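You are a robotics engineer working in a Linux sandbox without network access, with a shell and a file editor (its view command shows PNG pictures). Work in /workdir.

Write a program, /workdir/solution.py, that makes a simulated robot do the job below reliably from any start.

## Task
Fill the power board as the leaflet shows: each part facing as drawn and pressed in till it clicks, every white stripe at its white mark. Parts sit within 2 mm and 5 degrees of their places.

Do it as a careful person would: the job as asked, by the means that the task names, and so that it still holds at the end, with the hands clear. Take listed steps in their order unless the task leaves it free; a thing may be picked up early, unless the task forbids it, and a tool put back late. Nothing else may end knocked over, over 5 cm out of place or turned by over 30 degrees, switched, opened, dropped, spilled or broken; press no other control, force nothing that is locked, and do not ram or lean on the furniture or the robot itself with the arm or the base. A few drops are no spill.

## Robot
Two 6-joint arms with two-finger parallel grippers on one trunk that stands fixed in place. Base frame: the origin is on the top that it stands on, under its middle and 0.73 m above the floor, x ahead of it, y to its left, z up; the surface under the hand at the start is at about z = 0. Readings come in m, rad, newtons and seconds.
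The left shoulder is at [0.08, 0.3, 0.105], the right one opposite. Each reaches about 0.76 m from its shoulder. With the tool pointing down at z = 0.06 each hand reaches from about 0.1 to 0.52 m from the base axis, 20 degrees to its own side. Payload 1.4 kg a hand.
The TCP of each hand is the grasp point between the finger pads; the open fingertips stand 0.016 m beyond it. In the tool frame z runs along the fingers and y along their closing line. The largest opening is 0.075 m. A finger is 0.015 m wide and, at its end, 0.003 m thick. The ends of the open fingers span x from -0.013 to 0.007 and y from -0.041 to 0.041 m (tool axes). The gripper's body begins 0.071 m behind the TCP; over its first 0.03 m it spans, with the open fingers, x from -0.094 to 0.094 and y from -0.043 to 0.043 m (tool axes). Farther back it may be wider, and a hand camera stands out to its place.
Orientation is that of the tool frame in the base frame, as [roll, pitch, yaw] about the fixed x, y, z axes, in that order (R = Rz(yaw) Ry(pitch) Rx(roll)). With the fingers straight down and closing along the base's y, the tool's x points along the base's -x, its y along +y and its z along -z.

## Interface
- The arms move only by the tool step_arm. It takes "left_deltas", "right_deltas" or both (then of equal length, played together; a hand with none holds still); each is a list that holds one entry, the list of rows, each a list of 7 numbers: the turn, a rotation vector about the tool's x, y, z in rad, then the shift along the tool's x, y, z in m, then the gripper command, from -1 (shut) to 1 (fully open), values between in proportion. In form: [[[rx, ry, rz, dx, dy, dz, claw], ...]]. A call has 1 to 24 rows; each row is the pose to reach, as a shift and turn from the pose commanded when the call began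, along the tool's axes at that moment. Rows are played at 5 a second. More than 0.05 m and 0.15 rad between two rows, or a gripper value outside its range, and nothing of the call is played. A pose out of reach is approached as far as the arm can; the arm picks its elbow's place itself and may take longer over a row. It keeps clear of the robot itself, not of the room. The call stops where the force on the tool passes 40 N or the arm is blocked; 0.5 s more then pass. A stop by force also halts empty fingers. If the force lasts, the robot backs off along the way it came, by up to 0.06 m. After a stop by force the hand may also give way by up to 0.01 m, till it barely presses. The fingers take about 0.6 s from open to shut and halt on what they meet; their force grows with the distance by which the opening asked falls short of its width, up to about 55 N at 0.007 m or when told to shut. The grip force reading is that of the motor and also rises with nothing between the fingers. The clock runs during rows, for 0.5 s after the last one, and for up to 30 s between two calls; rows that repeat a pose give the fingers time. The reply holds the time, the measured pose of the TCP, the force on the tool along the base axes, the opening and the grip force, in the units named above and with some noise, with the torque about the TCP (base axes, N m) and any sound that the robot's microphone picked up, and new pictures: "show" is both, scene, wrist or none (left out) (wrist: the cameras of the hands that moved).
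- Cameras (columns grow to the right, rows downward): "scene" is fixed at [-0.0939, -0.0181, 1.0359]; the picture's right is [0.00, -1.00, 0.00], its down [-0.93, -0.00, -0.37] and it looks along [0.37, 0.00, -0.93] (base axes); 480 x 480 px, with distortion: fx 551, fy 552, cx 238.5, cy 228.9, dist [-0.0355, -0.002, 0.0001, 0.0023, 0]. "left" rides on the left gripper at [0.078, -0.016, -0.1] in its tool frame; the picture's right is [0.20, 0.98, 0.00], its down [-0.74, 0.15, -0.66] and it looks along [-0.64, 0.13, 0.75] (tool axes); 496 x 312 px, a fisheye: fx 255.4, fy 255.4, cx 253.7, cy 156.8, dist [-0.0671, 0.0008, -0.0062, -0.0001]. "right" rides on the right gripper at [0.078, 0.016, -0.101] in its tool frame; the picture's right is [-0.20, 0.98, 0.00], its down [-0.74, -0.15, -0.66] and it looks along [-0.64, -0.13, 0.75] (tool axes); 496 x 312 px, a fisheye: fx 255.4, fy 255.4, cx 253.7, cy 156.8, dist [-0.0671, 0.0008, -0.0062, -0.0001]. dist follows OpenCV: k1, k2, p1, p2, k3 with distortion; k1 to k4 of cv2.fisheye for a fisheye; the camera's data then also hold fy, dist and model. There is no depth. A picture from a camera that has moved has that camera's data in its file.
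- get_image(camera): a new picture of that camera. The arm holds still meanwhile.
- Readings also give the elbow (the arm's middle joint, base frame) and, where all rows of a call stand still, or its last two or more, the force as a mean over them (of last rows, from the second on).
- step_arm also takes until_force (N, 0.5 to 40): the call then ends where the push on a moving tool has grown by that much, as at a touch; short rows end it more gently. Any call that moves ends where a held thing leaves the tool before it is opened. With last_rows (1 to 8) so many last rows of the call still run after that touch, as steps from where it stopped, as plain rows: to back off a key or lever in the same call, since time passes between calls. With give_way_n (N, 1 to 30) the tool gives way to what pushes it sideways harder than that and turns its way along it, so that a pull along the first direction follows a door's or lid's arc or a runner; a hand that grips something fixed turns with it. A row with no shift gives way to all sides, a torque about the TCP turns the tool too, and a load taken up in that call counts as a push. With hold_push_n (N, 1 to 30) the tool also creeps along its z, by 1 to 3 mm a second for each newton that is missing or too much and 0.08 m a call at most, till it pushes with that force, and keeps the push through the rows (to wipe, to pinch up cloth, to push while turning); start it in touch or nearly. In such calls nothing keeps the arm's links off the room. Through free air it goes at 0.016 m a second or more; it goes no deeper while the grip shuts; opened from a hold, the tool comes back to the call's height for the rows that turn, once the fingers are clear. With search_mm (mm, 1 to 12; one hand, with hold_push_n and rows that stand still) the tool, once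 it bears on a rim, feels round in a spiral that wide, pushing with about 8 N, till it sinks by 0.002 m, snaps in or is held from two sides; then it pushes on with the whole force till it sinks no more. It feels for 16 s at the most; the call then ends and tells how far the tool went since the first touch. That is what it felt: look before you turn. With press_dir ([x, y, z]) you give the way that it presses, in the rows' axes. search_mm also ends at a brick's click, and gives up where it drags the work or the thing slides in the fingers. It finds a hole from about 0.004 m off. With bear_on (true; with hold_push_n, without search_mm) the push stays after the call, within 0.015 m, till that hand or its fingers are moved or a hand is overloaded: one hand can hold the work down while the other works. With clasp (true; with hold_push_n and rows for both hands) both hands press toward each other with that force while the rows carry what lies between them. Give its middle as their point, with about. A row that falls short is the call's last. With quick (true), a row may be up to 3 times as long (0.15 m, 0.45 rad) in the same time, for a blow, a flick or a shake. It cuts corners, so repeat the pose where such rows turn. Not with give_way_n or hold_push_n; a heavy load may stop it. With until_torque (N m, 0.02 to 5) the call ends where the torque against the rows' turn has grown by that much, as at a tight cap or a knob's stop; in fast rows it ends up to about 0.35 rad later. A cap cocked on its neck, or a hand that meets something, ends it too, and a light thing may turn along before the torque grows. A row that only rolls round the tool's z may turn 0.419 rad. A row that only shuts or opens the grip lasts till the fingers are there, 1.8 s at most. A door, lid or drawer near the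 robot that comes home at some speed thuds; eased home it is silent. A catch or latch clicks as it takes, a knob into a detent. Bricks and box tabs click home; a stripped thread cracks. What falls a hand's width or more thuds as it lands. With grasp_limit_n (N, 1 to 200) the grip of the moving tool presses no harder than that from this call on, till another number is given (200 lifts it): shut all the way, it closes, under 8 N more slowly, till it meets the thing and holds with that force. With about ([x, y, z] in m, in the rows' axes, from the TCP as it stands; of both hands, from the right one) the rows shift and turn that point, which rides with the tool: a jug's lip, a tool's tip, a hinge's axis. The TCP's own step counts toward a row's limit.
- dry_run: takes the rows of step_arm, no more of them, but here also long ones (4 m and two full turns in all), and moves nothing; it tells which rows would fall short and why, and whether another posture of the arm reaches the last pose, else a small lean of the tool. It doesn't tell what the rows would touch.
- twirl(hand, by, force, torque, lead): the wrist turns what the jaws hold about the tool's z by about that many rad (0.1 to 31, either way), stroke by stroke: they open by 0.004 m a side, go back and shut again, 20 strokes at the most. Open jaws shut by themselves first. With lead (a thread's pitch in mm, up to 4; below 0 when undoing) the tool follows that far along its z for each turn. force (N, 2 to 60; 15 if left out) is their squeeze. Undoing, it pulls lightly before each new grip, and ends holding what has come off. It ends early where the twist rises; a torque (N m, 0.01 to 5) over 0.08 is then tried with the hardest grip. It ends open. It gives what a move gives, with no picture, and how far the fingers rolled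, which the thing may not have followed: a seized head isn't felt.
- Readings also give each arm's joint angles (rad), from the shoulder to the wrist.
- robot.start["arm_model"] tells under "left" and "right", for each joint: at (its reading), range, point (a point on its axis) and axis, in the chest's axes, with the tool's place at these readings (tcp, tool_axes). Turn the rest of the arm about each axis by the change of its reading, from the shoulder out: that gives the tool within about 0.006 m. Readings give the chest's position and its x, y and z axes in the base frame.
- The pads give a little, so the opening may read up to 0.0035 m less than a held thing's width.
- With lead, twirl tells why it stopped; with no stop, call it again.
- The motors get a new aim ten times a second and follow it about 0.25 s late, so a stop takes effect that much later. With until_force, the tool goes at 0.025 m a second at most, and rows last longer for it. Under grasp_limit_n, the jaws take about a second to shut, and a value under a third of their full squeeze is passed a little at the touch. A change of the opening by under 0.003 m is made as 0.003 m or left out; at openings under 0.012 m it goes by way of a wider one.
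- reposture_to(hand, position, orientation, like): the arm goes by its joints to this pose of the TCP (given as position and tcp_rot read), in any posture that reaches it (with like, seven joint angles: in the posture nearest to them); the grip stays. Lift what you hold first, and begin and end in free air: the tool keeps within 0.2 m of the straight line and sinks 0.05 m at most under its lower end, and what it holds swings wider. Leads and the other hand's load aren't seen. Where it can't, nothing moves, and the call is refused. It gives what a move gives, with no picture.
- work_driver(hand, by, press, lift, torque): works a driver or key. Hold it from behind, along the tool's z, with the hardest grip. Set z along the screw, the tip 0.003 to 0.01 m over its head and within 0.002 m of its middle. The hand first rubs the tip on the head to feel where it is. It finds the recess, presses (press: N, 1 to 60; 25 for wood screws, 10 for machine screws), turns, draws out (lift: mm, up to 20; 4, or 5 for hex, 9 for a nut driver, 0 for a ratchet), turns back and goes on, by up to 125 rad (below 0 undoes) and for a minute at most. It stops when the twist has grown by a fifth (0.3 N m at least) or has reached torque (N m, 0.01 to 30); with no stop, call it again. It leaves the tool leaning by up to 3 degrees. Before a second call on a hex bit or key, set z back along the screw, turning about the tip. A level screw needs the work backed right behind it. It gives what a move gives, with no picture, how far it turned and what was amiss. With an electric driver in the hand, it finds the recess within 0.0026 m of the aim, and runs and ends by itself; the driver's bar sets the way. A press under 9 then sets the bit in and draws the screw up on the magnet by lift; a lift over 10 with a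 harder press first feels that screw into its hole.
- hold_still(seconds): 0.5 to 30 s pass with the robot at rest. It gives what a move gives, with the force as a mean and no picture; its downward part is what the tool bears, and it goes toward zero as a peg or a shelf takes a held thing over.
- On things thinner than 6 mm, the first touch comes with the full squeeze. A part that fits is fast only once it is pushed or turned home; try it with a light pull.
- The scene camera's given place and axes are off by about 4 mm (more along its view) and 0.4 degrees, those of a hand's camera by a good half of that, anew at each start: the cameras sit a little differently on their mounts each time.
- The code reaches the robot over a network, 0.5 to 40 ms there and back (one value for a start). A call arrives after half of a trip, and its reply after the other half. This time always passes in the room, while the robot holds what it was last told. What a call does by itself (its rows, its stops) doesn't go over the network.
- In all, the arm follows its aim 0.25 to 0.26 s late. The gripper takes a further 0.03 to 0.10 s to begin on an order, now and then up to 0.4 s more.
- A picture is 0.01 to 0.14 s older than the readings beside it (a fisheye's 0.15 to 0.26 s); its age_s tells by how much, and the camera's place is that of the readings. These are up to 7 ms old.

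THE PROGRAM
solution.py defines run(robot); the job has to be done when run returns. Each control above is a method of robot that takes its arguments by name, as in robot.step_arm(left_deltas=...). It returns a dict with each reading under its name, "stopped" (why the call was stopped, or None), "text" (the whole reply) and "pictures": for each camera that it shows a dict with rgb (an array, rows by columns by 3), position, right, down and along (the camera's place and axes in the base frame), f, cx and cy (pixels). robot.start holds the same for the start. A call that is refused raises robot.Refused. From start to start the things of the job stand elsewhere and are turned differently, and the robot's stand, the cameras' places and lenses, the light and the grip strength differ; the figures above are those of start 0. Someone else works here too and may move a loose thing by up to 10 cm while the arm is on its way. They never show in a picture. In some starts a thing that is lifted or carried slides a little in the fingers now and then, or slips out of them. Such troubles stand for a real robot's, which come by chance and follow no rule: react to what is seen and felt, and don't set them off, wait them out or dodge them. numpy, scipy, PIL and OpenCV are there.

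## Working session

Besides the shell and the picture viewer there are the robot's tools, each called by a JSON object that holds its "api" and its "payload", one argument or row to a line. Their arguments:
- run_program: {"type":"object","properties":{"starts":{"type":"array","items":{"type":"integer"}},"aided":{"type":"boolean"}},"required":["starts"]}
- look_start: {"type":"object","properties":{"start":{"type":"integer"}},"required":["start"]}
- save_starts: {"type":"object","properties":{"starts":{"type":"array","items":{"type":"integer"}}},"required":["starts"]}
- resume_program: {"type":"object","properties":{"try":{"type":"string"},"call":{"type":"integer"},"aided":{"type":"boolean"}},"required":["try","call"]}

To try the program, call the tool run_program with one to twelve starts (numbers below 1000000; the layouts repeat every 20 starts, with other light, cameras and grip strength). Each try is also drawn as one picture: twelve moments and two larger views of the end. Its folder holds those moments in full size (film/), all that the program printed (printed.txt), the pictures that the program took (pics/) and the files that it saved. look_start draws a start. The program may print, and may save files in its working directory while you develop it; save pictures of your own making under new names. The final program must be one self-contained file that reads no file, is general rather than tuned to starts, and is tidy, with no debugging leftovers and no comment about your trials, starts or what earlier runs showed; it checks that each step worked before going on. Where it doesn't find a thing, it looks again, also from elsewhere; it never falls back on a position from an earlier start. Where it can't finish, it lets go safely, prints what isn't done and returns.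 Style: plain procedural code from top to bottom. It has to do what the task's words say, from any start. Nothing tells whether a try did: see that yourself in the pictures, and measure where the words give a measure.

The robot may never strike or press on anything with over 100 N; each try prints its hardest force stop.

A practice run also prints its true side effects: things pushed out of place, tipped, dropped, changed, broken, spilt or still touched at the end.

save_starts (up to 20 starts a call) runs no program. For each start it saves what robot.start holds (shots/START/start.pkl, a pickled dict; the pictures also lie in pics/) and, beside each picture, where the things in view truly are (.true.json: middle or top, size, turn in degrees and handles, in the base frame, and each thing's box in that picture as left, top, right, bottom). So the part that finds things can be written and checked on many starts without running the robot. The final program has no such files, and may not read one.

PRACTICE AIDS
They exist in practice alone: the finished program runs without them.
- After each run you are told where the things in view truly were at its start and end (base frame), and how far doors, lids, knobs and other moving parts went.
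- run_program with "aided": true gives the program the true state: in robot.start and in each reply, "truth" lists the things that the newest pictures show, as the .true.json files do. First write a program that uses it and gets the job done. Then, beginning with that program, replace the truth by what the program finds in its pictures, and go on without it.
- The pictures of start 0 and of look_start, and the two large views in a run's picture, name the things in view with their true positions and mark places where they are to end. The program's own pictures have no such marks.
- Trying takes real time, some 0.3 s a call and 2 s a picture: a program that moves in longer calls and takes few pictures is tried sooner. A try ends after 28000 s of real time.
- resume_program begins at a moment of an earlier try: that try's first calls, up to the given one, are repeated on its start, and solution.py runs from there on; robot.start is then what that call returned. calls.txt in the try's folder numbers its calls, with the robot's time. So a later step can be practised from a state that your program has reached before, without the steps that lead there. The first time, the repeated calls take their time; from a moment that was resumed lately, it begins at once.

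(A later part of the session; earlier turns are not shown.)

```bash
cd /workdir; cat src/20_calib.py src/25_room.py
```

```text
# ---------------------------------------------------------------- self-calibration on the board's print
# now.errors: the board's x, y, z and heading; then for each arm six joint offsets, six errors of the camera's mount,
# four of sag and six of the arm's foot.

ARM_ERRORS = {"left": slice(4, 26), "right": slice(26, 48)}
BACKLASH = np.array([0.003, 0.0013, 0.0005, 0.0005, 0.0014, 0.001])
READING_NOISE = np.diag([0.0018] * 3 + [0.0005] * 3) ** 2
USUAL_TORQUES = np.array([7.5, 5.3, 0.4, 0])
MASSES = [(1, 1.3, (0, 0, 0.13)), (2, 0.9, (0.12, 0, 0.05)), (3, 0.45, (0.06, 0, 0.03)), (4, 0.4, (0.03, 0, 0)), (5, 0.7, (0.015, 0, 0.08))]


def usual_errors():
    """The mean and the covariance of now.errors before anything is seen."""
    mean = [[0, 0.007, 0.005, 0, 0, 0] + [0] * 6 + [0.0005, 0, 0.006, 0.006] + [0.0045 * SIDE[hand], -0.015, 0, 0, 0, -0.001] for hand in HANDS]
    arm = np.diag([0.008, 0.009, 0.009, 0.04, 0.035, 0.045] + [0.004] * 3 + [0.002] * 3 + [0.001, 0.0015, 0.003, 0.004]
                  + [0.003, 0.005, 0.002, 0.003, 0.003, 0.002])
    arm[19, 3] = 0.009
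    root = block_diag(np.diag([0.03, 0.03, 0.0003, 0.03]), arm, arm)
    return np.r_[0.34, 0, BOARD_TOP, 0, np.ravel(mean)], root @ root.T


def set_errors(errors):
    now.errors = errors
    now.base = {hand: shift(shoulder(hand)) @ nudge(errors[ARM_ERRORS[hand]][16:]) @ shift(-shoulder(hand)) for hand in HANDS}


def board_pose():
    return pose(turn(now.errors[3] * Z), now.errors[:3])


def weight_torques(hand, q):
    """The torques that the arm's weight puts on its second to fifth joint."""
    frames = links(hand, q)
    axes = [frames[1][:3, 1], frames[2][:3, 1], frames[3][:3, 1], SIDE[hand] * frames[4][:3, 2]]
    moments = np.cumsum([9.81 * mass * carry(frames[k], middle) for k, mass, middle in MASSES[::-1]], 0)[::-1]
    weights = np.cumsum([9.81 * mass for _, mass, _ in MASSES[::-1]])[::-1]
    arms = [moments[j] - weights[j] * frames[j + 1][:3, 3] for j in range(4)]
    return np.array([a[1] * r[0] - a[0] * r[1] for a, r in zip(axes, arms)])


def joint_errors(hand, q):
    """True less read joint angles."""
    errors = now.errors[ARM_ERRORS[hand]]
    return errors[:6] + np.r_[0, errors[12:16] * (weight_torques(hand, q) - USUAL_TORQUES), 0]


def camera_mount(hand):
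    return now.mount[hand] @ nudge(now.errors[ARM_ERRORS[hand]][6:12])


def read_tool(hand):
    return pose(Rotation.from_euler("xyz", now.reading[hand + "_tcp_rot"]).as_matrix(), now.reading[hand + "_position"])


def read_joints(hand):
    """The joint angles, refined by the tool's pose, which is read more finely."""
    q = np.array(now.reading[hand + "_joint angles"])[[0, 1, 3, 4, 5, 6]]
    G, sharpness = tool_pose(hand, q), np.array([1, 1, 1, 6, 6, 6])
    J = jacobian(hand, q, G) * sharpness[:, None]
    return q + np.linalg.solve(J.T @ J + np.eye(6), J.T @ (sharpness * gap(G, now.base[hand] @ read_tool(hand))))


def taut_joints(hand):
    """The read joint angles less the play that the motors have taken up."""
    q = read_joints(hand)
    return q - BACKLASH * np.clip((now.aim[hand] - q) / 0.004, -1, 1)


def true_joints(hand):
    q = taut_joints(hand)
    return q + joint_errors(hand, q)


def true_tool(hand):
    return tool_pose(hand, true_joints(hand))


def expected_camera(hand, q):
    """The camera's pose over the board at these read joint angles, and how it depends on now.errors."""
    angles = q + joint_errors(hand, q)
    camera = tool_pose(hand, angles) @ camera_mount(hand)
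    by_joints, J = jacobian(hand, angles, camera), np.zeros((6, len(now.errors)))
    J[:, ARM_ERRORS[hand]] = np.c_[by_joints, np.eye(6), by_joints[:, 1:5] * (weight_torques(hand, q) - USUAL_TORQUES),
                                   carry_nudge(shift(-shoulder(hand)) @ camera)]
    J[:, :4] = -carry_nudge(shift(-now.errors[:3]) @ camera)[:, [3, 4, 5, 2]]
    return inverse(board_pose()) @ camera, J


def calibrate():
    """Fits now.errors to all the sights of the board."""
    for _ in range(2 if len(now.sights) < 12 else 1):
        trust = np.linalg.inv(now.first_spread)
        pull = trust @ (now.first_errors - now.errors)
        for sight in now.sights:
            camera, J = expected_camera(sight.hand, sight.q)
            blend = np.linalg.inv(np.eye(6) + sight.told @ READING_NOISE)
            miss = sight.told @ gap(camera, sight.camera) + sight.pull
            trust += J.T @ blend @ sight.told @ J
            pull += J.T @ blend @ miss
        now.spread = np.linalg.inv(trust)
        set_errors(now.errors + now.spread @ pull)


def tip_pixel(lens, grey, into, tip):
    """Where the outline of a finger ends, near the pixel at which its tip is expected."""
    start, inner = project(lens, carry(into, np.array([tip, tip - [0.008, 0, 0.012]])))
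    steps = np.arange(-9, 9.1, 0.25)
    pixels = start + 0.2 * (start - inner) + np.stack(np.meshgrid(steps, steps), -1)
    patch = sample(grey, pixels)
    labels = ndimage.label(patch < np.mean(np.percentile(patch, (2, 70))))[0]
    spots = pixels[labels == np.bincount(labels[labels > 0], minlength=1).argmax()]
    along = spots @ unit(start - inner)
    return spots[along > along.max() - 1.5].mean(0)


def find_fingertips(hand, views):
    """Sharpens the camera's mount by where the open fingertips show against the changing ground behind them."""
    lens, into = views[0].lens, inverse(camera_mount(hand))
    tips = np.array([[4.6, side * 39.5 - 0.5 * SIDE[hand], 16.1] for side in (1, -1)]) * MM
    grey = np.percentile([view.grey for view in views], 85, axis=0).astype(np.float32)
    seen, J = carry(into, tips), np.zeros((4, len(now.errors)))
    J[:, ARM_ERRORS[hand]][:, 6:12] = -(pixel_jacobian(lens, seen) @ motion_jacobian(seen)).reshape(4, 6)
    miss = np.ravel([tip_pixel(lens, grey, into, tip) for tip in tips] - project(lens, seen))
    if miss @ np.linalg.solve(J @ now.spread @ J.T + 0.5 ** 2 * np.eye(4), miss) < 25:
        gain = now.first_spread @ J.T @ np.linalg.inv(J @ now.first_spread @ J.T + 0.5 ** 2 * np.eye(4))
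        now.first_errors = now.first_errors + gain @ (miss + J @ (now.errors - now.first_errors))
        now.first_spread = now.first_spread - gain @ J @ now.first_spread
        calibrate()


def place_view(view):
    """Sets the camera's pose of a hand's picture from the joint angles and, where it shows, from the board."""
    camera, J = expected_camera(view.hand, view.q)
    fitted, told, pull, view.marks = register(view, camera, J @ now.spread @ J.T + READING_NOISE)
    if view.marks >= 10:
        now.sights = [s for s in now.sights if s.hand != view.hand or s.marks > view.marks + 5 or abs(s.q - view.q).max() > 0.15]
        now.sights.append(Record(hand=view.hand, q=view.q, camera=fitted, told=told, pull=pull, marks=view.marks))
        calibrate()
    view.camera = board_pose() @ (fitted if view.marks >= 4 else camera)


# ---------------------------------------------------------------- the robot's shape and what it must keep clear of (mm)

FINGER = [(16, -11, 5, 3), (-10, -26, 8, 10), (-35, -56, 8, 19), (-50, -88, 8, 24)]
ARM_BALLS = [(1, 0, 0, 70, 40), (1, 0, 0, 135, 40), (1, 0, 0, 200, 40), (1, 0, 0, 264, 50), (2, 35, 0, 50, 42), (2, 95, 0, 60, 35),
             (2, 145, 0, 60, 33), (2, 195, 0, 60, 33), (2, 245, 0, 60, 43), (3, 35, 0, 35, 38), (3, 74, 0, 55, 38), (4, -5, 0, 0, 38)]
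BENCH = [(-82, 82, -124, 124, 21.5), (-62, 62, 106, 124, 25), (-62, 62, -124, -106, 25), (-6, 26, 384, 416, 80), (-118, -62, 432, 478, 39), (-55, 75, -470, -340, 44),
         (-131, -89, -533, -347, 27), (-12, 102, -622, -508, 26)]


def finger_balls():
    """Balls (x, y, z, radius) that fill a finger; y runs outward from its pad."""
    table, balls = np.array(FINGER[::-1], float), []
    for z in (14.5, 11, 7, 2, -4, -11, -19, -28, -38, -49):
        low, high, thick = (np.interp(z, table[:, 0], table[:, k]) for k in (1, 2, 3))
        count = int((high - low) / max(0.8 * thick, 5)) + 1
        balls += [(x, thick / 2, z, thick / 2) for x in np.linspace(low + thick / 2, high - thick / 2, count)]
    return np.array(balls) * MM


FINGER_BALLS = finger_balls()


def hand_balls(hand, opening):
    """Balls that fill the gripper, in the tool's frame."""
    body = [(x, y, -73, 18) for x in (-76, -55, -34, -13) for y in (-25, 0, 25)] + [(-44, 0, -103, 32), (-44, 0, -133, 32), (-74, 0, -95, 20)]
    camera = [(x, -SIDE[hand] * x / 5, -116, 9) for x in (-5, 10, 25, 40, 55)] + [(81, -16 * SIDE[hand], -108, 19)]
    finger = FINGER_BALLS + [0, opening / 2, 0, 0]
    return np.concatenate([finger, finger * [1, -1, 1, 1], np.array(body + camera) * MM])


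def move_balls(M, balls):
    middles = carry(M, balls[:, :3])
    return np.concatenate([middles, np.broadcast_to(balls[:, 3:], middles.shape[:-1] + (1,))], -1)


def arm_balls(hand, q):
    frames, balls = links(hand, q), np.array(ARM_BALLS)
    return np.concatenate([move_balls(frames[k], balls[balls[:, 0] == k, 1:] * MM) for k in (1, 2, 3, 4)], -2)


def block(M, low, high):
    """A box between two corners in the frame M: the pose that leads into its own frame, and its half size."""
    low, high = np.array(low) * MM, np.array(high) * MM
    return inverse(M @ shift((low + high) / 2)), (high - low) / 2


def foot_blocks():
    return [block(shift([0.06, y, 0]), *box) for y in (-0.3, 0.3) for box in (((-40, -100, 0), (40, 100, 22)), ((-45, -45, 0), (55, 45, 140)))]


def fixed_blocks():
    """The table, the robot's feet and mast, and the fittings round the board."""
    level, base = board_pose() @ shift(-now.errors[2] * Z), np.eye(4)
    blocks = [block(base, (-2000, -2000, -500), (2000, 2000, 0)), block(base, (-45, -45, 0), (45, 45, 25)),
              block(base, (-25, -25, 0), (25, 25, 900)), *foot_blocks()]
    blocks += [block(level, (x0, y0, 0), (x1, y1, top)) for x0, x1, y0, y1, top in BENCH]
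    return blocks + [block(level @ pose(turn(0.55 * Y), [0.176, y, 0]), (0, -213, 0), (200, 213, 320)) for y in (-0.57, 0, 0.57)]


def block_distances(balls, blocks):
    """How far each ball (last axis but one) is from the nearest block."""
    flat = np.nan_to_num(balls.reshape(-1, 4).astype(np.float32))
    low, high = flat[:, :3].min(0), flat[:, :3].max(0)
    nearest = np.full(len(flat), 0.1, np.float32)
    for into, half in blocks:
        if (abs(carry(into, (low + high) / 2)) - half - abs(into[:3, :3]) @ (high - low) / 2).max() < 0.1:
            out = abs(np.float32(into[:3, :3]) @ flat[:, :3].T + np.float32(into[:3, 3:])) - np.float32(half[:, None])
            nearest = np.minimum(nearest, np.sqrt((np.maximum(out, 0) ** 2).sum(0)) + np.minimum(out.max(0), 0))
    return (nearest - flat[:, 3]).reshape(balls.shape[:-1])


def ball_distance(a, b):
    """The least distance between two sets of balls, or between those of two stacks."""
    a, b = a.astype(np.float32), b.astype(np.float32)
    squares = (a[..., :3] ** 2).sum(-1)[..., None] + (b[..., :3] ** 2).sum(-1)[..., None, :] - 2 * a[..., :3] @ np.swapaxes(b[..., :3], -1, -2)
    return (np.sqrt(np.maximum(squares, 0)) - a[..., 3:] - b[..., None, :, 3]).min((-1, -2))


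def rough_balls(hand, opening, load=()):
    """Fewer and larger balls round the gripper and its load."""
    finger = np.array([(-3, 2, 9, 9), (-7, 4, -6, 16), (-8, 8, -28, 18), (-35, 8, -30, 18), (-10, 12, -48, 18), (-42, 12, -50, 18),
                       (-72, 12, -52, 18)]) * MM + [0, opening / 2, 0, 0]
    return np.concatenate([finger, finger * [1, -1, 1, 1], hand_balls(hand, opening)[2 * len(FINGER_BALLS):], np.reshape(load, (-1, 4))])


def width_of(hand):
    return now.reading[hand + "_width"]


def body_balls(hand, q, opening=None):
    tool = rough_balls(hand, width_of(hand) if opening is None else opening, load_balls(hand))
    return np.concatenate([arm_balls(hand, q), move_balls(tool_pose(hand, q), tool)], -2)


def self_room(hand, arm, tool):
    """The room between the hand and its own upper arm."""
    return ball_distance(arm[..., :4, :], np.concatenate([arm[..., 10:, :], tool], -2)) - 0.01


def clearance(hand, q, blocks, other=None, opening=None):
    """The room round the arm at each set of joint angles. The robot's own parts count as 1 cm larger."""
    balls = body_balls(hand, q, opening)
    room = np.minimum(block_distances(balls[..., 2:, :], blocks).min(-1), self_room(hand, balls[..., :12, :], balls[..., 12:, :]))
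    return room if other is None else np.minimum(room, ball_distance(balls, other) - 0.01)


def within_limits(q, margin=0.05):
    return ((q > LIMITS[:, 0] + margin) & (q < LIMITS[:, 1] - margin)).all(-1)


def way_is_free(hand, path, blocks, other, ends):
    """Whether the arm keeps 2 cm clear along the path, or nearly as much as its ends have, near them."""
    fine = np.concatenate([np.linspace(a, b, int(abs(b - a).max() / 0.07) + 2) for a, b in zip(path, path[1:])])
    needed = np.minimum.reduce([np.minimum(room - 0.003 + 0.05 * abs(fine - q).max(1), 0.02) for q, room in ends])
    return all((clearance(hand, fine[k::4], blocks, other) > needed[k::4]).all() for k in (2, 0, 1, 3) if len(fine) > k)


def find_way(hand, goal, blocks):
    """A path of joint angles to the goal, straight or by way of one or two other postures; None where there is none."""
    start, other = true_joints(hand), body_balls(OTHER[hand], true_joints(OTHER[hand]))
    ends = [(q, clearance(hand, q, blocks, other)) for q in (start, goal)]
    if way_is_free(hand, [start, goal], blocks, other, ends):
        return [goal]
    count = 500
    scatter = now.chance.normal(size=(count, 1, 6)) * now.chance.uniform(0.05, 0.6, (count, 1, 1)) * [0.7, 1, 1, 1, 0.7, 0.7]
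    shares = np.sort(now.chance.uniform(-0.3, 1.3, (count, 2, 1)).clip(0, 1), 1)
    vias = start + shares * (goal - start) + scatter
    vias = vias[within_limits(vias).all(1)]
    vias = vias[(clearance(hand, vias, blocks, other) > 0.02).all(1)]
    lengths = [sum(np.linalg.norm(b - a) for a, b in zip([start, *via], [*via, goal])) for via in vias]
    return next(([*via, goal] for via in vias[np.argsort(lengths)] if way_is_free(hand, [start, *via, goal], blocks, other, ends)), None)


def depth_image(view, balls, blocks):
    """For each pixel, how far away the nearest of the balls and blocks is; zero outside the lens's circle."""
    height, width = view.rgb.shape[:2]
    lines = rays(view.lens, np.stack(np.meshgrid(np.arange(0.5, width, 2), np.arange(0.5, height, 2)), -1)).reshape(-1, 3)
    depth = np.where(lines[:, 2] > 0.5, 9, 0).astype(np.float32)
    for into, half in blocks:
        M = into @ view.camera
        pace = np.float32(M[:3, :3] @ lines.T + 1e-9)
        a, b = np.float32(-half - M[:3, 3])[:, None] / pace, np.float32(half - M[:3, 3])[:, None] / pace
        enter, leave = np.minimum(a, b).max(0), np.maximum(a, b).min(0)
        depth = np.where((enter < leave) & (enter > 0), np.minimum(depth, enter), depth)
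    depth = cv2.resize(depth.reshape(height // 2, width // 2), (width, height), interpolation=cv2.INTER_NEAREST)
    nearest, middles = np.full_like(depth, 9), carry(inverse(view.camera), balls[:, :3])
    ranges = np.linalg.norm(middles, axis=1)
    for k in np.argsort(-ranges):
        if ranges[k] > 2 * balls[k, 3] + 0.02 and middles[k, 2] > 0.35 * ranges[k]:
            radius = view.lens["f"] * np.arcsin(balls[k, 3] / ranges[k]) * (1.1 + 0.15 * (1 - middles[k, 2] / ranges[k])) + 2.5
            cv2.circle(nearest, np.round(project(view.lens, middles[k])).astype(int), int(radius), float(ranges[k]), -1)
    return np.minimum(depth, nearest)
```

```bash
cd /workdir; cat src/30_motion.py src/40_things.py
```

```text
# ---------------------------------------------------------------- motion

# How far an aim must lead a moving joint (mrad): friction, friction per N m of load, offset, offset per N m; and the doubt of each.
LEADS = np.array([[5, 0, 0, 0], [5.5, 2.2, 0, 0], [5, 2.1, 0, -0.8], [11, 4, 0, 0], [12, 8, 0, 0], [12, 0, 0, 0]]) * MM
LEAD_DOUBTS = np.array([[2, 0, 1, 0], [3, 0.6, 2, 0.6], [3, 0.6, 2, 0.8], [3, 6, 2, 6], [4, 8, 2, 8], [4, 0, 2, 0]]) * MM
STIFFNESS = np.array([80, 80, 80, 10, 10, 10])
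WIDEST = 0.075


def note(reply):
    now.reading = reply
    return reply


def play(aims, opening=None, **options):
    """Commands the hands through rows of joint angles; aims and opening are keyed by hand. Returns why it stopped."""
    now.opening.update(opening or {})
    count, first = max(len(rows) for rows in aims.values()), 0
    aims = {hand: np.array([rows[min(i, len(rows) - 1)] for i in range(count)]) for hand, rows in aims.items()}
    while first < count:
        deltas, last = {}, min(first + 24, count)
        for hand, rows in aims.items():
            origin, claw = tool_pose(hand, now.aim[hand]), float(np.clip(2 * now.opening[hand] / WIDEST - 1, -1, 1))
            deltas[hand] = [gap(origin, G).tolist() + [claw] for G in tool_pose(hand, rows[first:last])]
            last = min([last] + [first + i for i, row in enumerate(deltas[hand]) if np.linalg.norm(row[:3]) > 2.5])
        try:
            reply = note(now.robot.step_arm(**{hand + "_deltas": [rows[:last - first]] for hand, rows in deltas.items()}, **options))
        except now.robot.Refused as refusal:
            return str(refusal)
        trouble = reply["stopped"] or ("out of reach" if "out of reach" in reply["text"] else None)
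        for hand, rows in aims.items():
            now.aim[hand] = read_joints(hand) if trouble else rows[last - 1]
            now.sure[hand] &= not trouble and "hold_push_n" not in options
        if trouble:
            return trouble
        first = last
    return None


def spaced(hand, path, shift_step, turn_step):
    """Rows along a path of joint angles, no farther apart than the steps."""
    fine = np.concatenate([np.linspace(a, b, 12, endpoint=False) for a, b in zip(path, path[1:])] + [path[-1:]])
    G = tool_pose(hand, fine)
    D = inverse(G[:-1]) @ G[1:]
    turned = np.arccos(np.clip((np.trace(D[:, :3, :3], axis1=1, axis2=2) - 1) / 2, -1, 1))
    steps = np.maximum.reduce([np.linalg.norm(D[:, :3, 3], axis=1) / shift_step, turned / turn_step,
                               abs(np.diff(fine, axis=0)).max(1) / (1.2 * turn_step)])
    along = np.r_[0, np.cumsum(steps + 1e-9)]
    pace = np.r_[0.5, np.ones(max(int(along[-1] - 0.3), 0)), 0.6, 0.2]
    wanted = np.cumsum(pace) / pace.sum() * along[-1]
    return np.stack([np.interp(wanted, along, fine[:, j]) for j in range(6)], -1)


def lead_terms(hand, q, way):
    torques = np.r_[0, weight_torques(hand, q), 0]
    return np.stack([way, way * abs(torques), np.ones(6), torques], -1)


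def leads(hand, q, way):
    """How far the aims must lie beyond the joints to move them this way, as learnt from the latest moves."""
    terms = lead_terms(hand, q, way)
    expected = (terms * LEADS).sum(1)
    for j in range(6):
        moves = [move for move in now.moves[hand][-80:] if move.telling[j]]
        if moves:
            F, places = np.array([terms[j]] + [move.terms[j] for move in moves]), np.array([q] + [move.q for move in moves])
            near = np.exp(-((places[:, None] - places) ** 2).sum(-1) / 0.4 ** 2)
            K = F * LEAD_DOUBTS[j] ** 2 @ F.T + 0.0025 ** 2 * (near * (1 + np.outer(F[:, 0], F[:, 0])) + 1.5 * np.eye(len(F)))
            expected[j] += K[0, 1:] @ np.linalg.solve(K[1:, 1:], [move.strain[j] for move in moves] - F[1:] @ LEADS[j])
    return expected


def follow(hand, path, shift_step, turn_step, rest, free=True, **options):
    """Makes the true joint angles follow the path, leading each joint by its friction. Returns why it stopped."""
    start, read = true_joints(hand), read_joints(hand)
    rows = spaced(hand, np.array([start, *path]), shift_step, turn_step)
    steps = np.diff(np.r_[[start], rows], axis=0)
    errors = np.linspace(joint_errors(hand, read), joint_errors(hand, rows[-1]), len(rows) + 1)[1:]
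    lead = np.where(steps > 0, *[leads(hand, rows[-1], way * np.ones(6)) + way * BACKLASH for way in (1, -1)])
    aims = np.where(abs(rows - start).max(0) > 0.001, rows - errors + lead, now.aim[hand])
    aims = list(np.clip(aims, LIMITS[:, 0] + 0.003, LIMITS[:, 1] - 0.003))
    trouble = play({hand: aims + aims[-1:] * rest}, **options)
    if free and now.sure[hand] and not trouble:
        q, way = read_joints(hand), np.sign(steps[-1])
        telling = ((q - read) * way > 0.006) & (steps[-3:].sum(0) * way > 0.006)
        now.moves[hand].append(Record(q=q, terms=lead_terms(hand, q, way), strain=now.aim[hand] - q, telling=telling))
    return trouble


def travel(hand, goal, rest=3):
    """Moves the arm briskly through free air to these true joint angles. Tells whether it got there."""
    for attempt in range(3):
        if not now.sure[hand]:
            set_aim(hand)
        path = find_way(hand, goal, all_blocks())
        if path is not None and not follow(hand, path, 0.07 / (1 + attempt), 0.28 / (1 + attempt), rest, quick=True):
            return True
    return False


def line(A, B, count=5):
    """Poses along the straight way from A to B."""
    v = gap(A, B)
    return np.array([A @ nudge(v * k / count) for k in range(1, count + 1)])


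def glide(hand, G, step=0.012, rest=3, **options):
    """Moves the tool straight to the true pose G."""
    path = joints_for(hand, line(true_tool(hand), G))
    path = path[np.isfinite(path).all(1)]
    return follow(hand, path, step, 0.07, rest, **options) if len(path) else "out of reach"


def miss_of(hand, G, weights=(0.02, 0.02, 0.03, 1, 1, 1)):
    """How far the tool is from the pose G; a turn counts by what it does a little way off."""
    return np.linalg.norm(gap(true_tool(hand), G) * weights)


def settle(hand, G, tolerance=0.001, weights=(0.02, 0.02, 0.03, 1, 1, 1), tries=5):
    """Works off what friction has left between the tool and the pose G. Joints move in small jerks, so it stirs as few as will do."""
    for _ in range(tries):
        q, here = true_joints(hand), true_tool(hand)
        miss, J = gap(here, G) * weights, jacobian(hand, q, here) * np.array(weights)[:, None]
        choices = []
        for moving in np.stack(grid(*[(0, 1)] * 6), -1):
            step = np.linalg.solve((J * moving).T @ (J * moving) + 0.02 ** 2 * np.eye(6), (J * moving).T @ miss)
            if (abs(step) >= 0.003 * moving).all() and within_limits(q + step, 0.015):
                choices.append((((miss - J @ step) ** 2).sum() + ((J * moving * 0.0025) ** 2).sum() + ((0.03 * step) ** 2).sum(), step))
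        step = min(choices, key=lambda choice: choice[0])[1] if choices else np.zeros(6)
        if np.linalg.norm(miss) < tolerance or not step.any() or follow(hand, [q + step], 0.02, 0.1, 0):
            break
    return miss_of(hand, G, weights) < 2 * tolerance


def push(hand, point, force, rows=5):
    """Bears on what the tool touches at the point with this force, by straining each joint as much as that takes."""
    q = read_joints(hand)
    strain = jacobian(hand, true_joints(hand), shift(point))[3:].T @ force / STIFFNESS
    way = np.clip(strain / 0.01, -1, 1) * [1, 1, 1, 0, 0, 0]
    aim = np.clip(q + strain + leads(hand, q, way), LIMITS[:, 0] + 0.003, LIMITS[:, 1] - 0.003)
    count = max(rows, int(abs(aim - now.aim[hand]).sum() / 0.1) + 1)
    return play({hand: [*np.linspace(now.aim[hand], aim, count + 1)[1:], aim]})


def grip(hand, opening):
    """Opens or shuts the fingers and gives the width that they come to."""
    play({hand: [now.aim[hand]] * 3}, {hand: opening})
    return width_of(hand)


def set_aim(hand):
    """Gives the arm an absolute aim where it stands, so that what it is commanded is known again."""
    q = np.clip(read_joints(hand), LIMITS[:, 0] + 0.02, LIMITS[:, 1] - 0.02)
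    G = inverse(now.base[hand]) @ tool_pose(hand, q)
    try:
        note(now.robot.reposture_to(hand=hand, position=G[:3, 3].tolist(), orientation=Rotation.from_matrix(G[:3, :3]).as_euler("xyz").tolist()))
        now.aim[hand], now.sure[hand] = q, True
    except now.robot.Refused:
        pass


def robot_balls(view):
    """The balls of both arms, those of the picture's own hand placed by its camera."""
    sets = [arm_balls(hand, true_joints(hand)) for hand in HANDS if hand != view.hand]
    return np.concatenate(sets + [move_balls(tool_in(view, hand), hand_balls(hand, width_of(hand))) for hand in HANDS])


def tool_in(view, hand):
    return view.camera @ inverse(camera_mount(hand)) if hand == view.hand else true_tool(hand)


def pose_in(view, thing):
    return tool_in(view, thing.hand) @ thing.pose if thing.hand else pose_of(thing)


def blocks_in(view, but=None):
    return [b for thing in now.things if thing is not but for b in thing_blocks(thing, pose_in(view, thing))]


def make_view(name, picture):
    lens = {key: picture[key] for key in ("f", "fy", "cx", "cy", "dist", "model")}
    view = Record(hand=name, lens=lens, rgb=picture["rgb"].astype(np.float32), camera=given_place(picture))
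    view.grey = view.rgb[..., :2].mean(-1)
    if name != "scene":
        view.q, view.camera = taut_joints(name), true_tool(name) @ camera_mount(name)
        view.free = np.float32(depth_image(view, robot_balls(view), blocks_in(view)) > 5)
        place_view(view)
    view.balls = robot_balls(view)
    prepare(view)
    return view


def look(name):
    return make_view(name, now.robot.get_image(camera=name)["pictures"][name])


def begin(robot):
    now.robot, now.reading, now.sights = robot, robot.start, []
    now.opening, now.sure, now.held = dict.fromkeys(HANDS, WIDEST), dict.fromkeys(HANDS, False), dict.fromkeys(HANDS)
    now.moves = {hand: [] for hand in HANDS}
    now.chance, now.things, now.unseen = np.random.default_rng(0), [], []
    now.aim = {hand: read_joints(hand) for hand in HANDS}
    now.mount = {hand: inverse(read_tool(hand)) @ given_place(robot.start["pictures"][hand]) for hand in HANDS}
    now.first_errors, now.first_spread = usual_errors()
    now.spread = now.first_spread
    set_errors(now.first_errors)


# ---------------------------------------------------------------- what is known of the things on the bench

# The parts in the leaflet's order, with the place (mm, board frame) of the middle of each one's underside.
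PLACES = [("fuse", (-34, -13, 3.5)), ("fuse", (-61, -13, 3.5)), ("relay", (-53, 87, 0)), ("relay", (-53, 44, 0)),
          ("terminal block", (-55, -78, 0)), ("choke", (-2, 8, 0)), ("transformer", (-4, 75, 0)), ("control card", (-8, -66, 3.5)),
          ("rectifier", (49, -72, 0)), ("capacitor", (49, 83, 0)), ("capacitor", (49, 38, 0)), ("capacitor", (49, -7, 0))]
SOCKETS = [((x - 7, y - 5.5, 0), (x + 7, y + 5.5, 13.5)) for x in (-34, -61) for y in (-29, 3)] + [((-13, -97.5, 0), (-3, -34.5, 11))]


def place_pose(place):
    return board_pose() @ shift(np.array(PLACES[place][1]) * MM)


def new_thing(kind, P):
    return Record(kind=kind, model=model_of(kind), pose=inverse(board_pose()) @ P, hand=None, place=None, failures=[])


def pose_of(thing):
    """A thing's pose in the base frame. thing.pose is given in the frame of the hand that holds it, else of the board."""
    return (true_tool(thing.hand) if thing.hand else board_pose()) @ thing.pose


def middle_of(thing):
    return carry(pose_of(thing), thing.model.middle)


def load_balls(hand):
    thing = now.held[hand]
    if thing is None:
        return []
    half = (thing.model.high - thing.model.low) / 2
    radius = min(half.min() + 0.002, 0.012)
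    spots = np.stack(grid(*[np.linspace(-1, 1, int(h / radius + 0.8)) * max(h - 0.7 * radius, 0) for h in half]), -1)
    return move_balls(thing.pose, np.c_[thing.model.middle + spots, np.full(len(spots), radius)])


def thing_blocks(thing, P):
    """Boxes round a thing at the pose P."""
    main = [points for _, points in SHAPES[thing.kind] if np.ptp(points, axis=0).min() > 1.5 or np.ptp(points, axis=0).max() > 30]
    return [block(P, points.min(0), points.max(0)) for points in (main if len(main) <= 3 else [np.concatenate(main)])]


def all_blocks(but=None):
    blocks = fixed_blocks() + [block(board_pose(), *corners) for corners in SOCKETS] + now.unseen
    return blocks + [b for thing in now.things if thing is not but and not thing.hand for b in thing_blocks(thing, pose_of(thing))]


def spread_about(model, P, angles, shifts):
    """The covariance along a part's axes of doubts that are given along the base's axes, about the part's middle."""
    A = carry_nudge(shift(-carry(P, model.middle)) @ P)
    return A @ np.diag(np.r_[np.broadcast_to(angles, 3), np.broadcast_to(shifts, 3)] ** 2) @ A.T


def resting_turns(kind):
    """The ways in which a part can lie, the usual one first."""
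    if kind == "fuse":
        return np.eye(3)[None]
    if kind == "capacitor":
        return np.concatenate([turns(0, np.pi / 2) @ turns(2, np.arange(12) * np.pi / 6), turns(0, np.array([0, np.pi]))])
    tips = {"transformer": (-139, 139, -92, 92), "choke": (-95, 95)}.get(kind, (-90, 90))
    return np.concatenate([turns(1, np.radians([*tips, 0, 180])), turns(0, np.radians([90, -90]))])


def resting_poses(kind, rests, headings, spots):
    """A part's poses for every rest, heading and spot (a point under its middle)."""
    model = model_of(kind)
    r, h, s = grid(np.arange(len(rests)), headings, np.arange(len(spots)))
    body = model.corners[model.corners[:, 2] >= 0] - model.middle
    R = turns(2, h) @ rests[r]
    return pose(R, spots[s] - R @ model.middle - (rests[:, 2] @ body.T).min(1)[r, None] * Z)


def joint_likeness(views, model, poses, stride=1):
    """The mean likeness over the pictures that have the part in sight."""
    scores, shares = np.array([likeness(view, model, poses, stride) for view in views]).swapaxes(0, 1)
    return scores.sum(0) / np.maximum(shares.mean(1).sum(), 0.8)


def locate(views, kind, spot, reach, rests):
    """The likeness and the pose of a part that lies near the spot."""
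    model = model_of(kind)
    steps = np.arange(-reach, reach + 0.001, max(0.14 * model.size, 0.005) if kind != "fuse" else 0.004)
    spots = spot + np.stack(grid(steps, steps, [0]), -1)
    poses = resting_poses(kind, rests, np.arange(12 if kind == "fuse" else 24) * np.pi / 12, spots)
    scores = np.concatenate([joint_likeness(views, model, some, 4) for some in np.array_split(poses, len(poses) // 1500 + 1)])
    found = []
    for _ in range(5):
        P = poses[scores.argmax()]
        scores[np.einsum("nij,ij->n", poses[:, :3, :3], P[:3, :3]) > 2.7] -= 0.3
        P = best_near(views, model, P, spread_about(model, P, (0.08, 0.08, 0.12), (0.003, 0.003, 0.003)), 4, 80)
        found.append((joint_likeness(views, model, P[None])[0], P))
    return max(found, key=lambda pair: pair[0])
```

```bash
cd /workdir; cat src/50_grasps.py src/60_handling.py
```

```text
# ---------------------------------------------------------------- choosing grasps

# Where a part can be gripped: the closing axis, the part's width along it, and the middle and half size of the faces (mm).
GRIPS = {
    "fuse": [(0, 9.8, (0, 0, 5), (0, 10, 0)), (1, 38, (0, 0, 5), (3.5, 0, 3.5))],
    "relay": [(0, 16, (0, 0, 11), (0, 14.5, 11)), (1, 29, (0, 0, 11), (8, 0, 11))],
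    "terminal block": [(0, 16, (0, 0, 10), (0, 16, 10)), (1, 32, (0, 0, 10), (8, 0, 10))],
    "choke": [(0, 12, (0, 0, 19), (0, 11, 12)), (1, 32, (0, 0, 1.5), (9, 0, 1.5))],
    "transformer": [(0, 30, (0, 0, 20.5), (0, 11, 8)), (1, 42, (0, 0, 19), (8, 0, 19))],
    "control card": [(0, 10.8, (-4.6, 0, 24), (0, 17, 11)), (1, 54, (0, 0, 20), (0, 0, 20))],
    "rectifier": [(0, 21, (2.5, 0, 33), (0, 25, 7)), (1, 50, (2.5, 0, 20), (10.5, 0, 20))],
    "capacitor": [(1, 35, (0, 0, 25), (0, 0, 24))],
}
PAD = np.array([-3, 0, 8]) * MM


def depth_in_pad(points):
    """How far inside the outline of a finger's pad points of the tool's frame lie."""
    x, z = points[..., 0], points[..., 2]
    return np.minimum.reduce([0.016 - z, 0.006 - x, 0.87 * (x + 0.011) - 0.45 * (z - 0.016), z + 0.016, x + 0.02])


def hold_of(faces, T):
    """How firmly pads hold the faces with the tool at T (part's frame): the spread of the points that they surely cover."""
    points = inverse(T)[:, None, :3] @ np.concatenate([faces, np.ones(faces.shape[:-1] + (1,))], -1)[..., None]
    points = points[..., 0][..., [0, 1, 2]]
    weight = np.clip(depth_in_pad(points) / 0.004, 0, 1)
    total = weight.sum(1) + 1e-9
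    middle = (weight[..., None] * points).sum(1) / total[:, None]
    spread = np.sqrt((weight * ((points - middle[:, None])[..., [0, 2]] ** 2).sum(-1)).sum(1) / total)
    return spread * np.minimum(np.sort(weight, 1)[:, -2], 1)


def pick_from(options, keep):
    return Record(**{key: value[keep] for key, value in vars(options).items()})


def joined(sets):
    return Record(**{key: np.concatenate([vars(options)[key] for options in sets]) for key in vars(sets[0])})


def gripper_balls(hand, G, openings):
    """The gripper's balls for a stack of tool poses and openings."""
    shut, wide = hand_balls(hand, 0), hand_balls(hand, 1)
    balls = shut + np.asarray(openings)[:, None, None] * (wide - shut)
    return np.concatenate([balls[..., :3] @ np.swapaxes(G[:, :3, :3], 1, 2) + G[:, None, :3, 3], balls[..., 3:]], -1)


@cache
def grasps_of(kind):
    """Tool poses T in the part's frame at which it can be held, with the width, the faces and the firmness of each."""
    model, sets = model_of(kind), []
    for axis, width, middle, half in GRIPS[kind]:
        middle, half, closing = np.array(middle) * MM, np.array(half) * MM, np.eye(3)[axis]
        counts = np.where(half > 0, 7 if (half > 0).sum() == 2 else 49, 1)
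        faces = middle + np.stack(grid(*[np.linspace(-h, h, n) for h, n in zip(half, counts)]), -1)
        spots = middle + np.stack(grid(*[np.linspace(-1, 1, 2 * int(h / 0.0055 + 0.5) + 1) * max(h - 0.002, 0) for h in half]), -1)
        tilt, flip, spot = grid(np.arange(36) * np.pi / 18, (1, -1), np.arange(len(spots)))
        z = turns(axis, tilt) @ -Z
        R = frame(z, np.cross(flip[:, None] * closing, z))
        T = pose(R, spots[spot] - R @ PAD)
        hold = hold_of(faces, T)
        balls = gripper_balls("left", T, np.full(len(T), width * MM + 0.003))
        keep = (hold > 0.002) & (block_distances(balls, thing_blocks(model, np.eye(4))).min(1) > 0)
        for spin in pose(turns(2, np.arange(12 if kind == "capacitor" else 1) * np.pi / 12)):
            sets.append(Record(T=spin @ T[keep], width=np.full(keep.sum(), width * MM), hold=hold[keep], cost=np.zeros(keep.sum()),
                               faces=np.broadcast_to(np.float32(carry(spin, faces)), (keep.sum(), 49, 3))))
    return joined(sets)


def likenesses(kind):
    """Poses, in a part's frame, in which it looks and works the same."""
    about = shift([0, 0, 0.005]) @ pose(turns(1, np.radians([0, -10, 10, -20, 20]))) @ shift([0, 0, -0.005]) if kind == "fuse" else np.eye(4)[None]
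    return np.concatenate([about, about @ pose(turns(2, np.pi))]) if kind in ("fuse", "choke") else about


def posture_cost(q):
    """Grows as the joints near their limits or the elbow straightens."""
    room = np.minimum(q - LIMITS[:, 0], LIMITS[:, 1] - q) - [0, 0, 0.25, 0, 0, 0]
    return (np.clip(1 - room / 0.25, 0, 3) ** 2).sum(-1)


def reachable(hand, G, back, margin=0.05):
    """Which tool poses the arm can take, and also that far back along the tool and that far up."""
    return np.all([within_limits(joints_for(hand, M), margin) for M in (G, G @ shift(-back * Z), shift(back * Z) @ G)], 0)


def arm_has_room(hand, q, blocks, slack=0):
    """Whether the arm itself is clear of the blocks, and the hand of the arm."""
    arm, tool = arm_balls(hand, q), move_balls(tool_pose(hand, q), rough_balls(hand, 0.05))
    return np.minimum(block_distances(arm[:, 2:], blocks).min(1) - 0.012, self_room(hand, arm, tool) - 0.004) > -0.006 * slack


def weak_cost(hold):
    return np.clip(1 - hold / 0.0045, 0, 1) ** 2 * 8


def shunned(hand, thing, T):
    """A cost for tool poses, in the part's frame, that lie near those which have failed."""
    cost = np.zeros(len(T))
    for failed in (inverse(F) @ T for who, F in thing.failures if who == hand):
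        cost += 8 * np.exp((np.trace(failed[:, :3, :3], axis1=1, axis2=2) - 3) / 0.25 - (failed[:, :3, 3] ** 2).sum(1) / 0.02 ** 2)
    return cost


def fittings(hand, thing, place, grasps, slack=0):
    """Those of the grasps with which the hand can press the part into its place, the best first. Slack eases the margins."""
    sets, blocks = [], all_blocks(but=thing)
    for same in likenesses(thing.kind):
        G = place_pose(place) @ same @ grasps.T
        options = pick_from(Record(**vars(grasps) | {"G": G, "same": np.broadcast_to(same, G.shape)}), G[:, 2, 2] < -np.cos(0.56 + 0.12 * slack))
        sets.append(pick_from(options, reachable(hand, options.G, 0.03 - 0.015 * slack, 0.06 - 0.04 * slack)))
    options = joined(sets)
    if len(options.G) == 0:
        return options
    q = joints_for(hand, options.G)
    room = block_distances(gripper_balls(hand, options.G, options.width + 0.005), blocks).min(1)
    under = carry(inverse(options.T), np.array([[0, 0, thing.model.high[2] / 2]]))[:, 0] - PAD
    lever = np.linalg.norm((options.G[:, :2, :3] @ under[..., None])[..., 0], axis=1)
    options.cost = options.cost + (np.arccos(-options.G[:, 2, 2].clip(-1, 1)) / 0.35) ** 2 + posture_cost(q) + weak_cost(options.hold) \
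        + (lever / 0.005) ** 2 + 4 * np.clip(1 - room / 0.004, 0, 2) ** 2 + shunned(hand, thing, options.T)
    options = pick_from(options, (room > (-0.003 if thing.kind == "fuse" else 0.0005) - 0.003 * slack) & arm_has_room(hand, q, blocks, slack))
    return pick_from(options, np.argsort(options.cost))


def pickings(hand, thing, P):
    """The grasps with which the hand can take up the part from the pose P, the best first."""
    grasps, blocks = grasps_of(thing.kind), all_blocks(but=thing)
    G = P @ grasps.T
    grasps = pick_from(grasps, (G[:, 2, 2] < -np.cos(0.62)) & (abs(G[:, 2, 1]) < (0.14 if thing.kind == "capacitor" else 0.5)))
    k, lean = grid(np.arange(len(grasps.T)), np.radians([0, -6, 6, -12, 12, -18, 18]))
    options = pick_from(grasps, k)
    options.lean, options.G = lean, P @ options.T @ shift(PAD) @ pose(turns(0, lean)) @ shift(-PAD)
    options = pick_from(options, reachable(hand, options.G, 0.03))
    if len(options.G) == 0:
        return options
    options.opening = np.minimum(options.width + 0.014, WIDEST)
    for _ in range(2):
        room = block_distances(gripper_balls(hand, options.G, options.opening)[:, :2 * len(FINGER_BALLS)], blocks).min(1)
        back = shift(-np.clip(0.0015 - room, 0, 0.01)[:, None] * Z)
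        options.G, options.T = options.G @ back, options.T @ back
    options.hold = hold_of(options.faces, options.T @ shift(-abs(np.sin(options.lean) * options.width / 2)[:, None] * Z))
    options = pick_from(options, options.hold > 0.0012)
    if len(options.G) == 0:
        return options
    q = joints_for(hand, options.G)
    sweep = [gripper_balls(hand, options.G @ shift(-back * Z), opening) for back, opening in ((0, options.width), (0, options.opening), (0.012, options.opening), (0.025, options.opening))]
    room = block_distances(np.concatenate(sweep, 1), blocks).min(1)
    crowding = np.clip(1 - block_distances(body_balls(hand, q, 0.05)[:, 8:], foot_blocks()).min(1) / 0.035, 0, 1)
    lever = np.linalg.norm((carry(options.G, PAD[None])[:, 0] - carry(P, thing.model.middle))[:, :2], axis=1)
    options.cost = (np.arccos(-options.G[:, 2, 2].clip(-1, 1)) / 0.6) ** 2 + (options.lean * options.width / 0.004) ** 2 + posture_cost(q) \
        + weak_cost(options.hold) + (lever / 0.015) ** 2 + 12 * crowding ** 2 + shunned(hand, thing, options.T)
    options.approach = inverse(P) @ options.G
    options = pick_from(options, (room > 0.0005) & within_limits(q) & arm_has_room(hand, q, blocks))
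    return pick_from(options, np.argsort(options.cost))


def varied(options, count):
    """The best of the options that differ from one another."""
    left, kept = np.arange(len(options.T)), []
    while len(left) and len(kept) < count:
        kept.append(left[0])
        D = inverse(options.T[left[0]]) @ options.T[left] @ shift(PAD)
        left = left[(np.trace(D[:, :3, :3], axis1=1, axis2=2) < 2.93) | (np.linalg.norm(D[:, :3, 3] - PAD, axis=1) > 0.003)]
    return pick_from(options, np.array(kept, int))


def room_between(giver, gives, takes):
    """The room between the two grippers while one takes the part from the other, for each pair of grasps."""
    a = [gripper_balls(giver, gives.T @ shift(-back * Z), gives.width + wider) for back, wider in ((0, 0), (0, 0.008))]
    b = [gripper_balls(OTHER[giver], takes.T @ shift(-back * Z), takes.width + wider) for back, wider in ((0, 0.012), (0, 0))]
    return np.array([np.minimum(ball_distance(a[0][i], b[0]), ball_distance(a[1][i], b[1])) for i in range(len(gives.T))])


def meeting(giver, thing, give, take, blocks):
    """The cost and the part's pose for handing it over with these two tool poses; None where the arms cannot meet."""
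    taker, count = OTHER[giver], 12000
    R = Rotation.random(count, random_state=now.chance).as_matrix()
    R = R[((R @ give[:3, 2])[:, 2] < 0.1) & ((R @ take[:3, 2])[:, 2] < 0.1)]
    P = pose(R, now.chance.uniform([0.17, -0.15, 0.11], [0.4, 0.15, 0.24], (len(R), 3)) - R @ thing.model.middle)
    cost = 15 * P[:, 2, 3] + 5 * abs(P[:, 0, 3] - 0.22)
    for hand, T in ((giver, give), (taker, take), (giver, give @ shift(-0.04 * Z)), (taker, take @ shift(-0.04 * Z))):
        q = joints_for(hand, P @ T)
        keep = within_limits(q, 0.1)
        P, cost = P[keep], (cost + posture_cost(q) / 2 + 0.2 * abs(q[:, 4] - np.pi / 2))[keep]
    for k in np.argsort(cost)[:40]:
        qa, qb = (joints_for(hand, P[k] @ T @ shift(np.array([0, -0.04])[:, None] * Z)) for hand, T in ((giver, give), (taker, take)))
        if min(clearance(giver, qa, blocks, arm_balls(taker, qb[0])).min(), clearance(taker, qb, blocks, arm_balls(giver, qa[0])).min()) > 0.018:
            return cost[k], P[k]
    return None


def pair_costs(room, slack=0):
    return np.where(room > 0.002 - 0.003 * slack, 6 * np.clip(1 - room / 0.008, 0, 2) ** 2, np.inf)


def best_pair(giver, thing, gives, takes, slack=0):
    """The cheapest way of handing the part over from one of the first grasps to one of the second; None where there is none."""
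    gives, takes = varied(gives, 30), varied(takes, 50 if len(gives.T) > 1 else 200)
    if len(gives.T) == 0 or len(takes.T) == 0:
        return None
    cost = gives.cost[:, None] + takes.cost + pair_costs(room_between(giver, gives, takes), slack)
    for _ in range(6):
        i, j = np.unravel_index(cost.argmin(), cost.shape)
        if np.isinf(cost[i, j]):
            break
        met = meeting(giver, thing, gives.T[i], takes.T[j], all_blocks(but=thing))
        if met:
            return Record(cost=cost[i, j] + met[0], grasp=pick_from(gives, i), take=pick_from(takes, j), P=met[1])
        cost[np.ix_(*[np.einsum("nij,ij->n", o.T[:, :3, :3], o.T[k, :3, :3]) > 2.8 for o, k in ((gives, i), (takes, j))])] = np.inf
    return None


def stopovers(hand, thing, takes):
    """Grasps from which the hand can give the part back to one of the other hand's grasps, the best first."""
    grasps, takes = grasps_of(thing.kind), varied(takes, 8)
    firm = np.flatnonzero(grasps.hold > 0.7 * np.median(grasps.hold))
    options = pick_from(grasps, now.chance.permutation(firm)[:300 if len(takes.T) else 0])
    if len(options.T):
        options.cost = weak_cost(options.hold) + shunned(hand, thing, options.T) \
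            + (takes.cost[:, None] + pair_costs(room_between(OTHER[hand], takes, options))).min(0)
    return pick_from(options, np.argsort(options.cost))


def way_on(hand, thing, place, grasps, slack=0):
    """The cheapest way to the place from one of this hand's grasps: straight, by the other hand, or there and back. None where there is none."""
    if len(grasps.T) == 0:
        return None
    direct = fittings(hand, thing, place, grasps, slack)
    ways = [Record(cost=direct.cost[0], grasp=pick_from(direct, 0), take=None)] if len(direct.T) else []
    for fitter, toll, enough in ((OTHER[hand], 3, 8 + 8 * slack), (hand, 8, 16 + 8 * slack)):
        if all(way.cost > enough for way in ways):
            takes = fittings(fitter, thing, place, grasps_of(thing.kind))
            way = best_pair(hand, thing, grasps, stopovers(OTHER[hand], thing, takes) if fitter == hand else takes, slack)
            ways += [Record(**vars(way) | {"cost": way.cost + toll})] if way else []
    return min(ways, key=lambda way: way.cost, default=None)


# ---------------------------------------------------------------- handling

def parked(hand):
    return joints_for(hand, pose(turn(0.3 * SIDE[hand] * Z) @ turn(-0.3 * Y) @ np.diag([-1, 1, -1]), [0.3, 0.42 * SIDE[hand], 0.17]))


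def park(hand):
    return abs(true_joints(hand) - parked(hand)).max() < 0.06 or travel(hand, parked(hand), rest=1)


def reach(hand, G):
    """Brings the hand to the pose G, and the other arm out of its way."""
    goal, other = joints_for(hand, G), OTHER[hand]
    if ball_distance(body_balls(hand, goal), body_balls(other, true_joints(other))) < 0.07:
        park(other)
    return travel(hand, goal) or (park(other) and travel(hand, goal)) or (park(hand) and travel(hand, goal))


def pose_over(hand, G, way, blocks):
    """A pose some centimetres from G along the way, leant if need be, from which the arm can travel freely."""
    outward = unit((G[:3, 3] - shoulder(hand)) * [1, 1, 0])
    height, lean = grid(np.arange(0.03, 0.1, 0.01), np.array([0, 0.1, 0.2, 0.3, -0.15]))
    poses = pose(Rotation.from_rotvec(lean[:, None] * np.cross(outward, Z)).as_matrix() @ G[:3, :3], G[:3, 3] + height[:, None] * way)
    q = joints_for(hand, poses)
    worth = np.minimum(clearance(hand, q, blocks), 0.022) - 0.02 * abs(lean) - 0.1 * abs(height - 0.05)
    return poses[np.where(within_limits(q, 0.03), worth, -1).argmax()]


def refit(view, thing, angles, shifts):
    """The likeness and the pose of a thing in a picture, near where it is expected."""
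    view.depth = depth_image(view, view.balls, blocks_in(view, thing))
    start = pose_in(view, thing)
    spread = spread_about(thing.model, start, angles, shifts)
    P = fit_edges(view, thing.model, start, spread, best_near([view], thing.model, start, 1.5 * spread))[0]
    return joint_likeness([view], thing.model, P[None])[0], P


def hold_look(hand, angles=0.05, shifts=0.002):
    """Looks how the thing sits in the fingers. Gives the picture, or None where the thing is gone."""
    thing, view = now.held[hand], look(hand)
    score, P = refit(view, thing, angles, shifts)
    thing.pose = inverse(tool_in(view, hand)) @ P
    return view


def hold(hand, thing, T):
    thing.hand, thing.pose, now.held[hand] = hand, inverse(T), thing


def let_go(hand, opening):
    thing = now.held[hand]
    if thing.hand == hand:
        thing.hand, thing.pose = None, inverse(board_pose()) @ pose_of(thing)
    now.held[hand] = None
    grip(hand, opening)


def pick(hand, thing, grasp):
    """Takes the thing up with a grasp that was chosen for its present pose."""
    relative = inverse(pose_of(thing)) @ grasp.G
    grip(hand, grasp.opening)
    if not reach(hand, pose_over(hand, grasp.G, unit(Z - grasp.G[:3, 2]), all_blocks())):
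        return False
    for back in (0.025, 0):
        view = look(hand)
        score, P = refit(view, thing, (0.03, 0.03, 0.08), (0.004, 0.004, 0.001))
        thing.pose = inverse(board_pose()) @ P
        G = true_tool(hand) @ inverse(tool_in(view, hand)) @ P @ relative
        glide(hand, G @ shift(-(back or 0.004) * Z))
        settle(hand, G @ shift(-(back or 0.004) * Z), 0.0015)
    glide(hand, G, free=False)
    width = grip(hand, 0)
    if abs(width - grasp.width) > 0.005:
        grip(hand, grasp.opening)
        glide(hand, G @ shift(-0.03 * Z))
        return False
    hold(hand, thing, grasp.T)
    glide(hand, pose_over(hand, G, Z, all_blocks()))
    hold_look(hand, 0.08, 0.003)
    return True


def hand_over(giver, thing, pair):
    """Passes the thing to the other hand."""
    taker = OTHER[giver]
    grip(taker, min(pair.take.width + 0.014, WIDEST))
    if not (reach(giver, pair.P @ inverse(thing.pose)) and travel(taker, joints_for(taker, pose_of(thing) @ pair.take.T @ shift(-0.05 * Z)))):
        return False
    for back in (0.025, 0):
        view = look(taker)
        score, P = refit(view, thing, 0.04, 0.003)
        G = true_tool(taker) @ inverse(tool_in(view, taker)) @ P @ pair.take.T
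        glide(taker, G @ shift(-back * Z))
        settle(taker, G @ shift(-back * Z), 0.0012)
    width = grip(taker, 0)
    hold(taker, thing, pair.take.T)
    let_go(giver, width_of(giver) + 0.01)
    glide(giver, true_tool(giver) @ shift(-0.05 * Z))
    hold_look(taker)
    return True


def line_up(hand, thing, target):
    """Brings the held part to the target pose by sight. Gives the tool pose that would have it there."""
    for _ in range(3):
        view = hold_look(hand, 0.03, 0.001)
        G = board_pose() @ target @ inverse(pose_in(view, thing)) @ true_tool(hand)
        miss = miss_of(hand, G)
        if miss > 0.004:
            glide(hand, G)
        settle(hand, G, 0.0007, (0.03, 0.03, 0.05, 1, 1, 0.4))
        if miss < 0.0015:
            break
    return G
```

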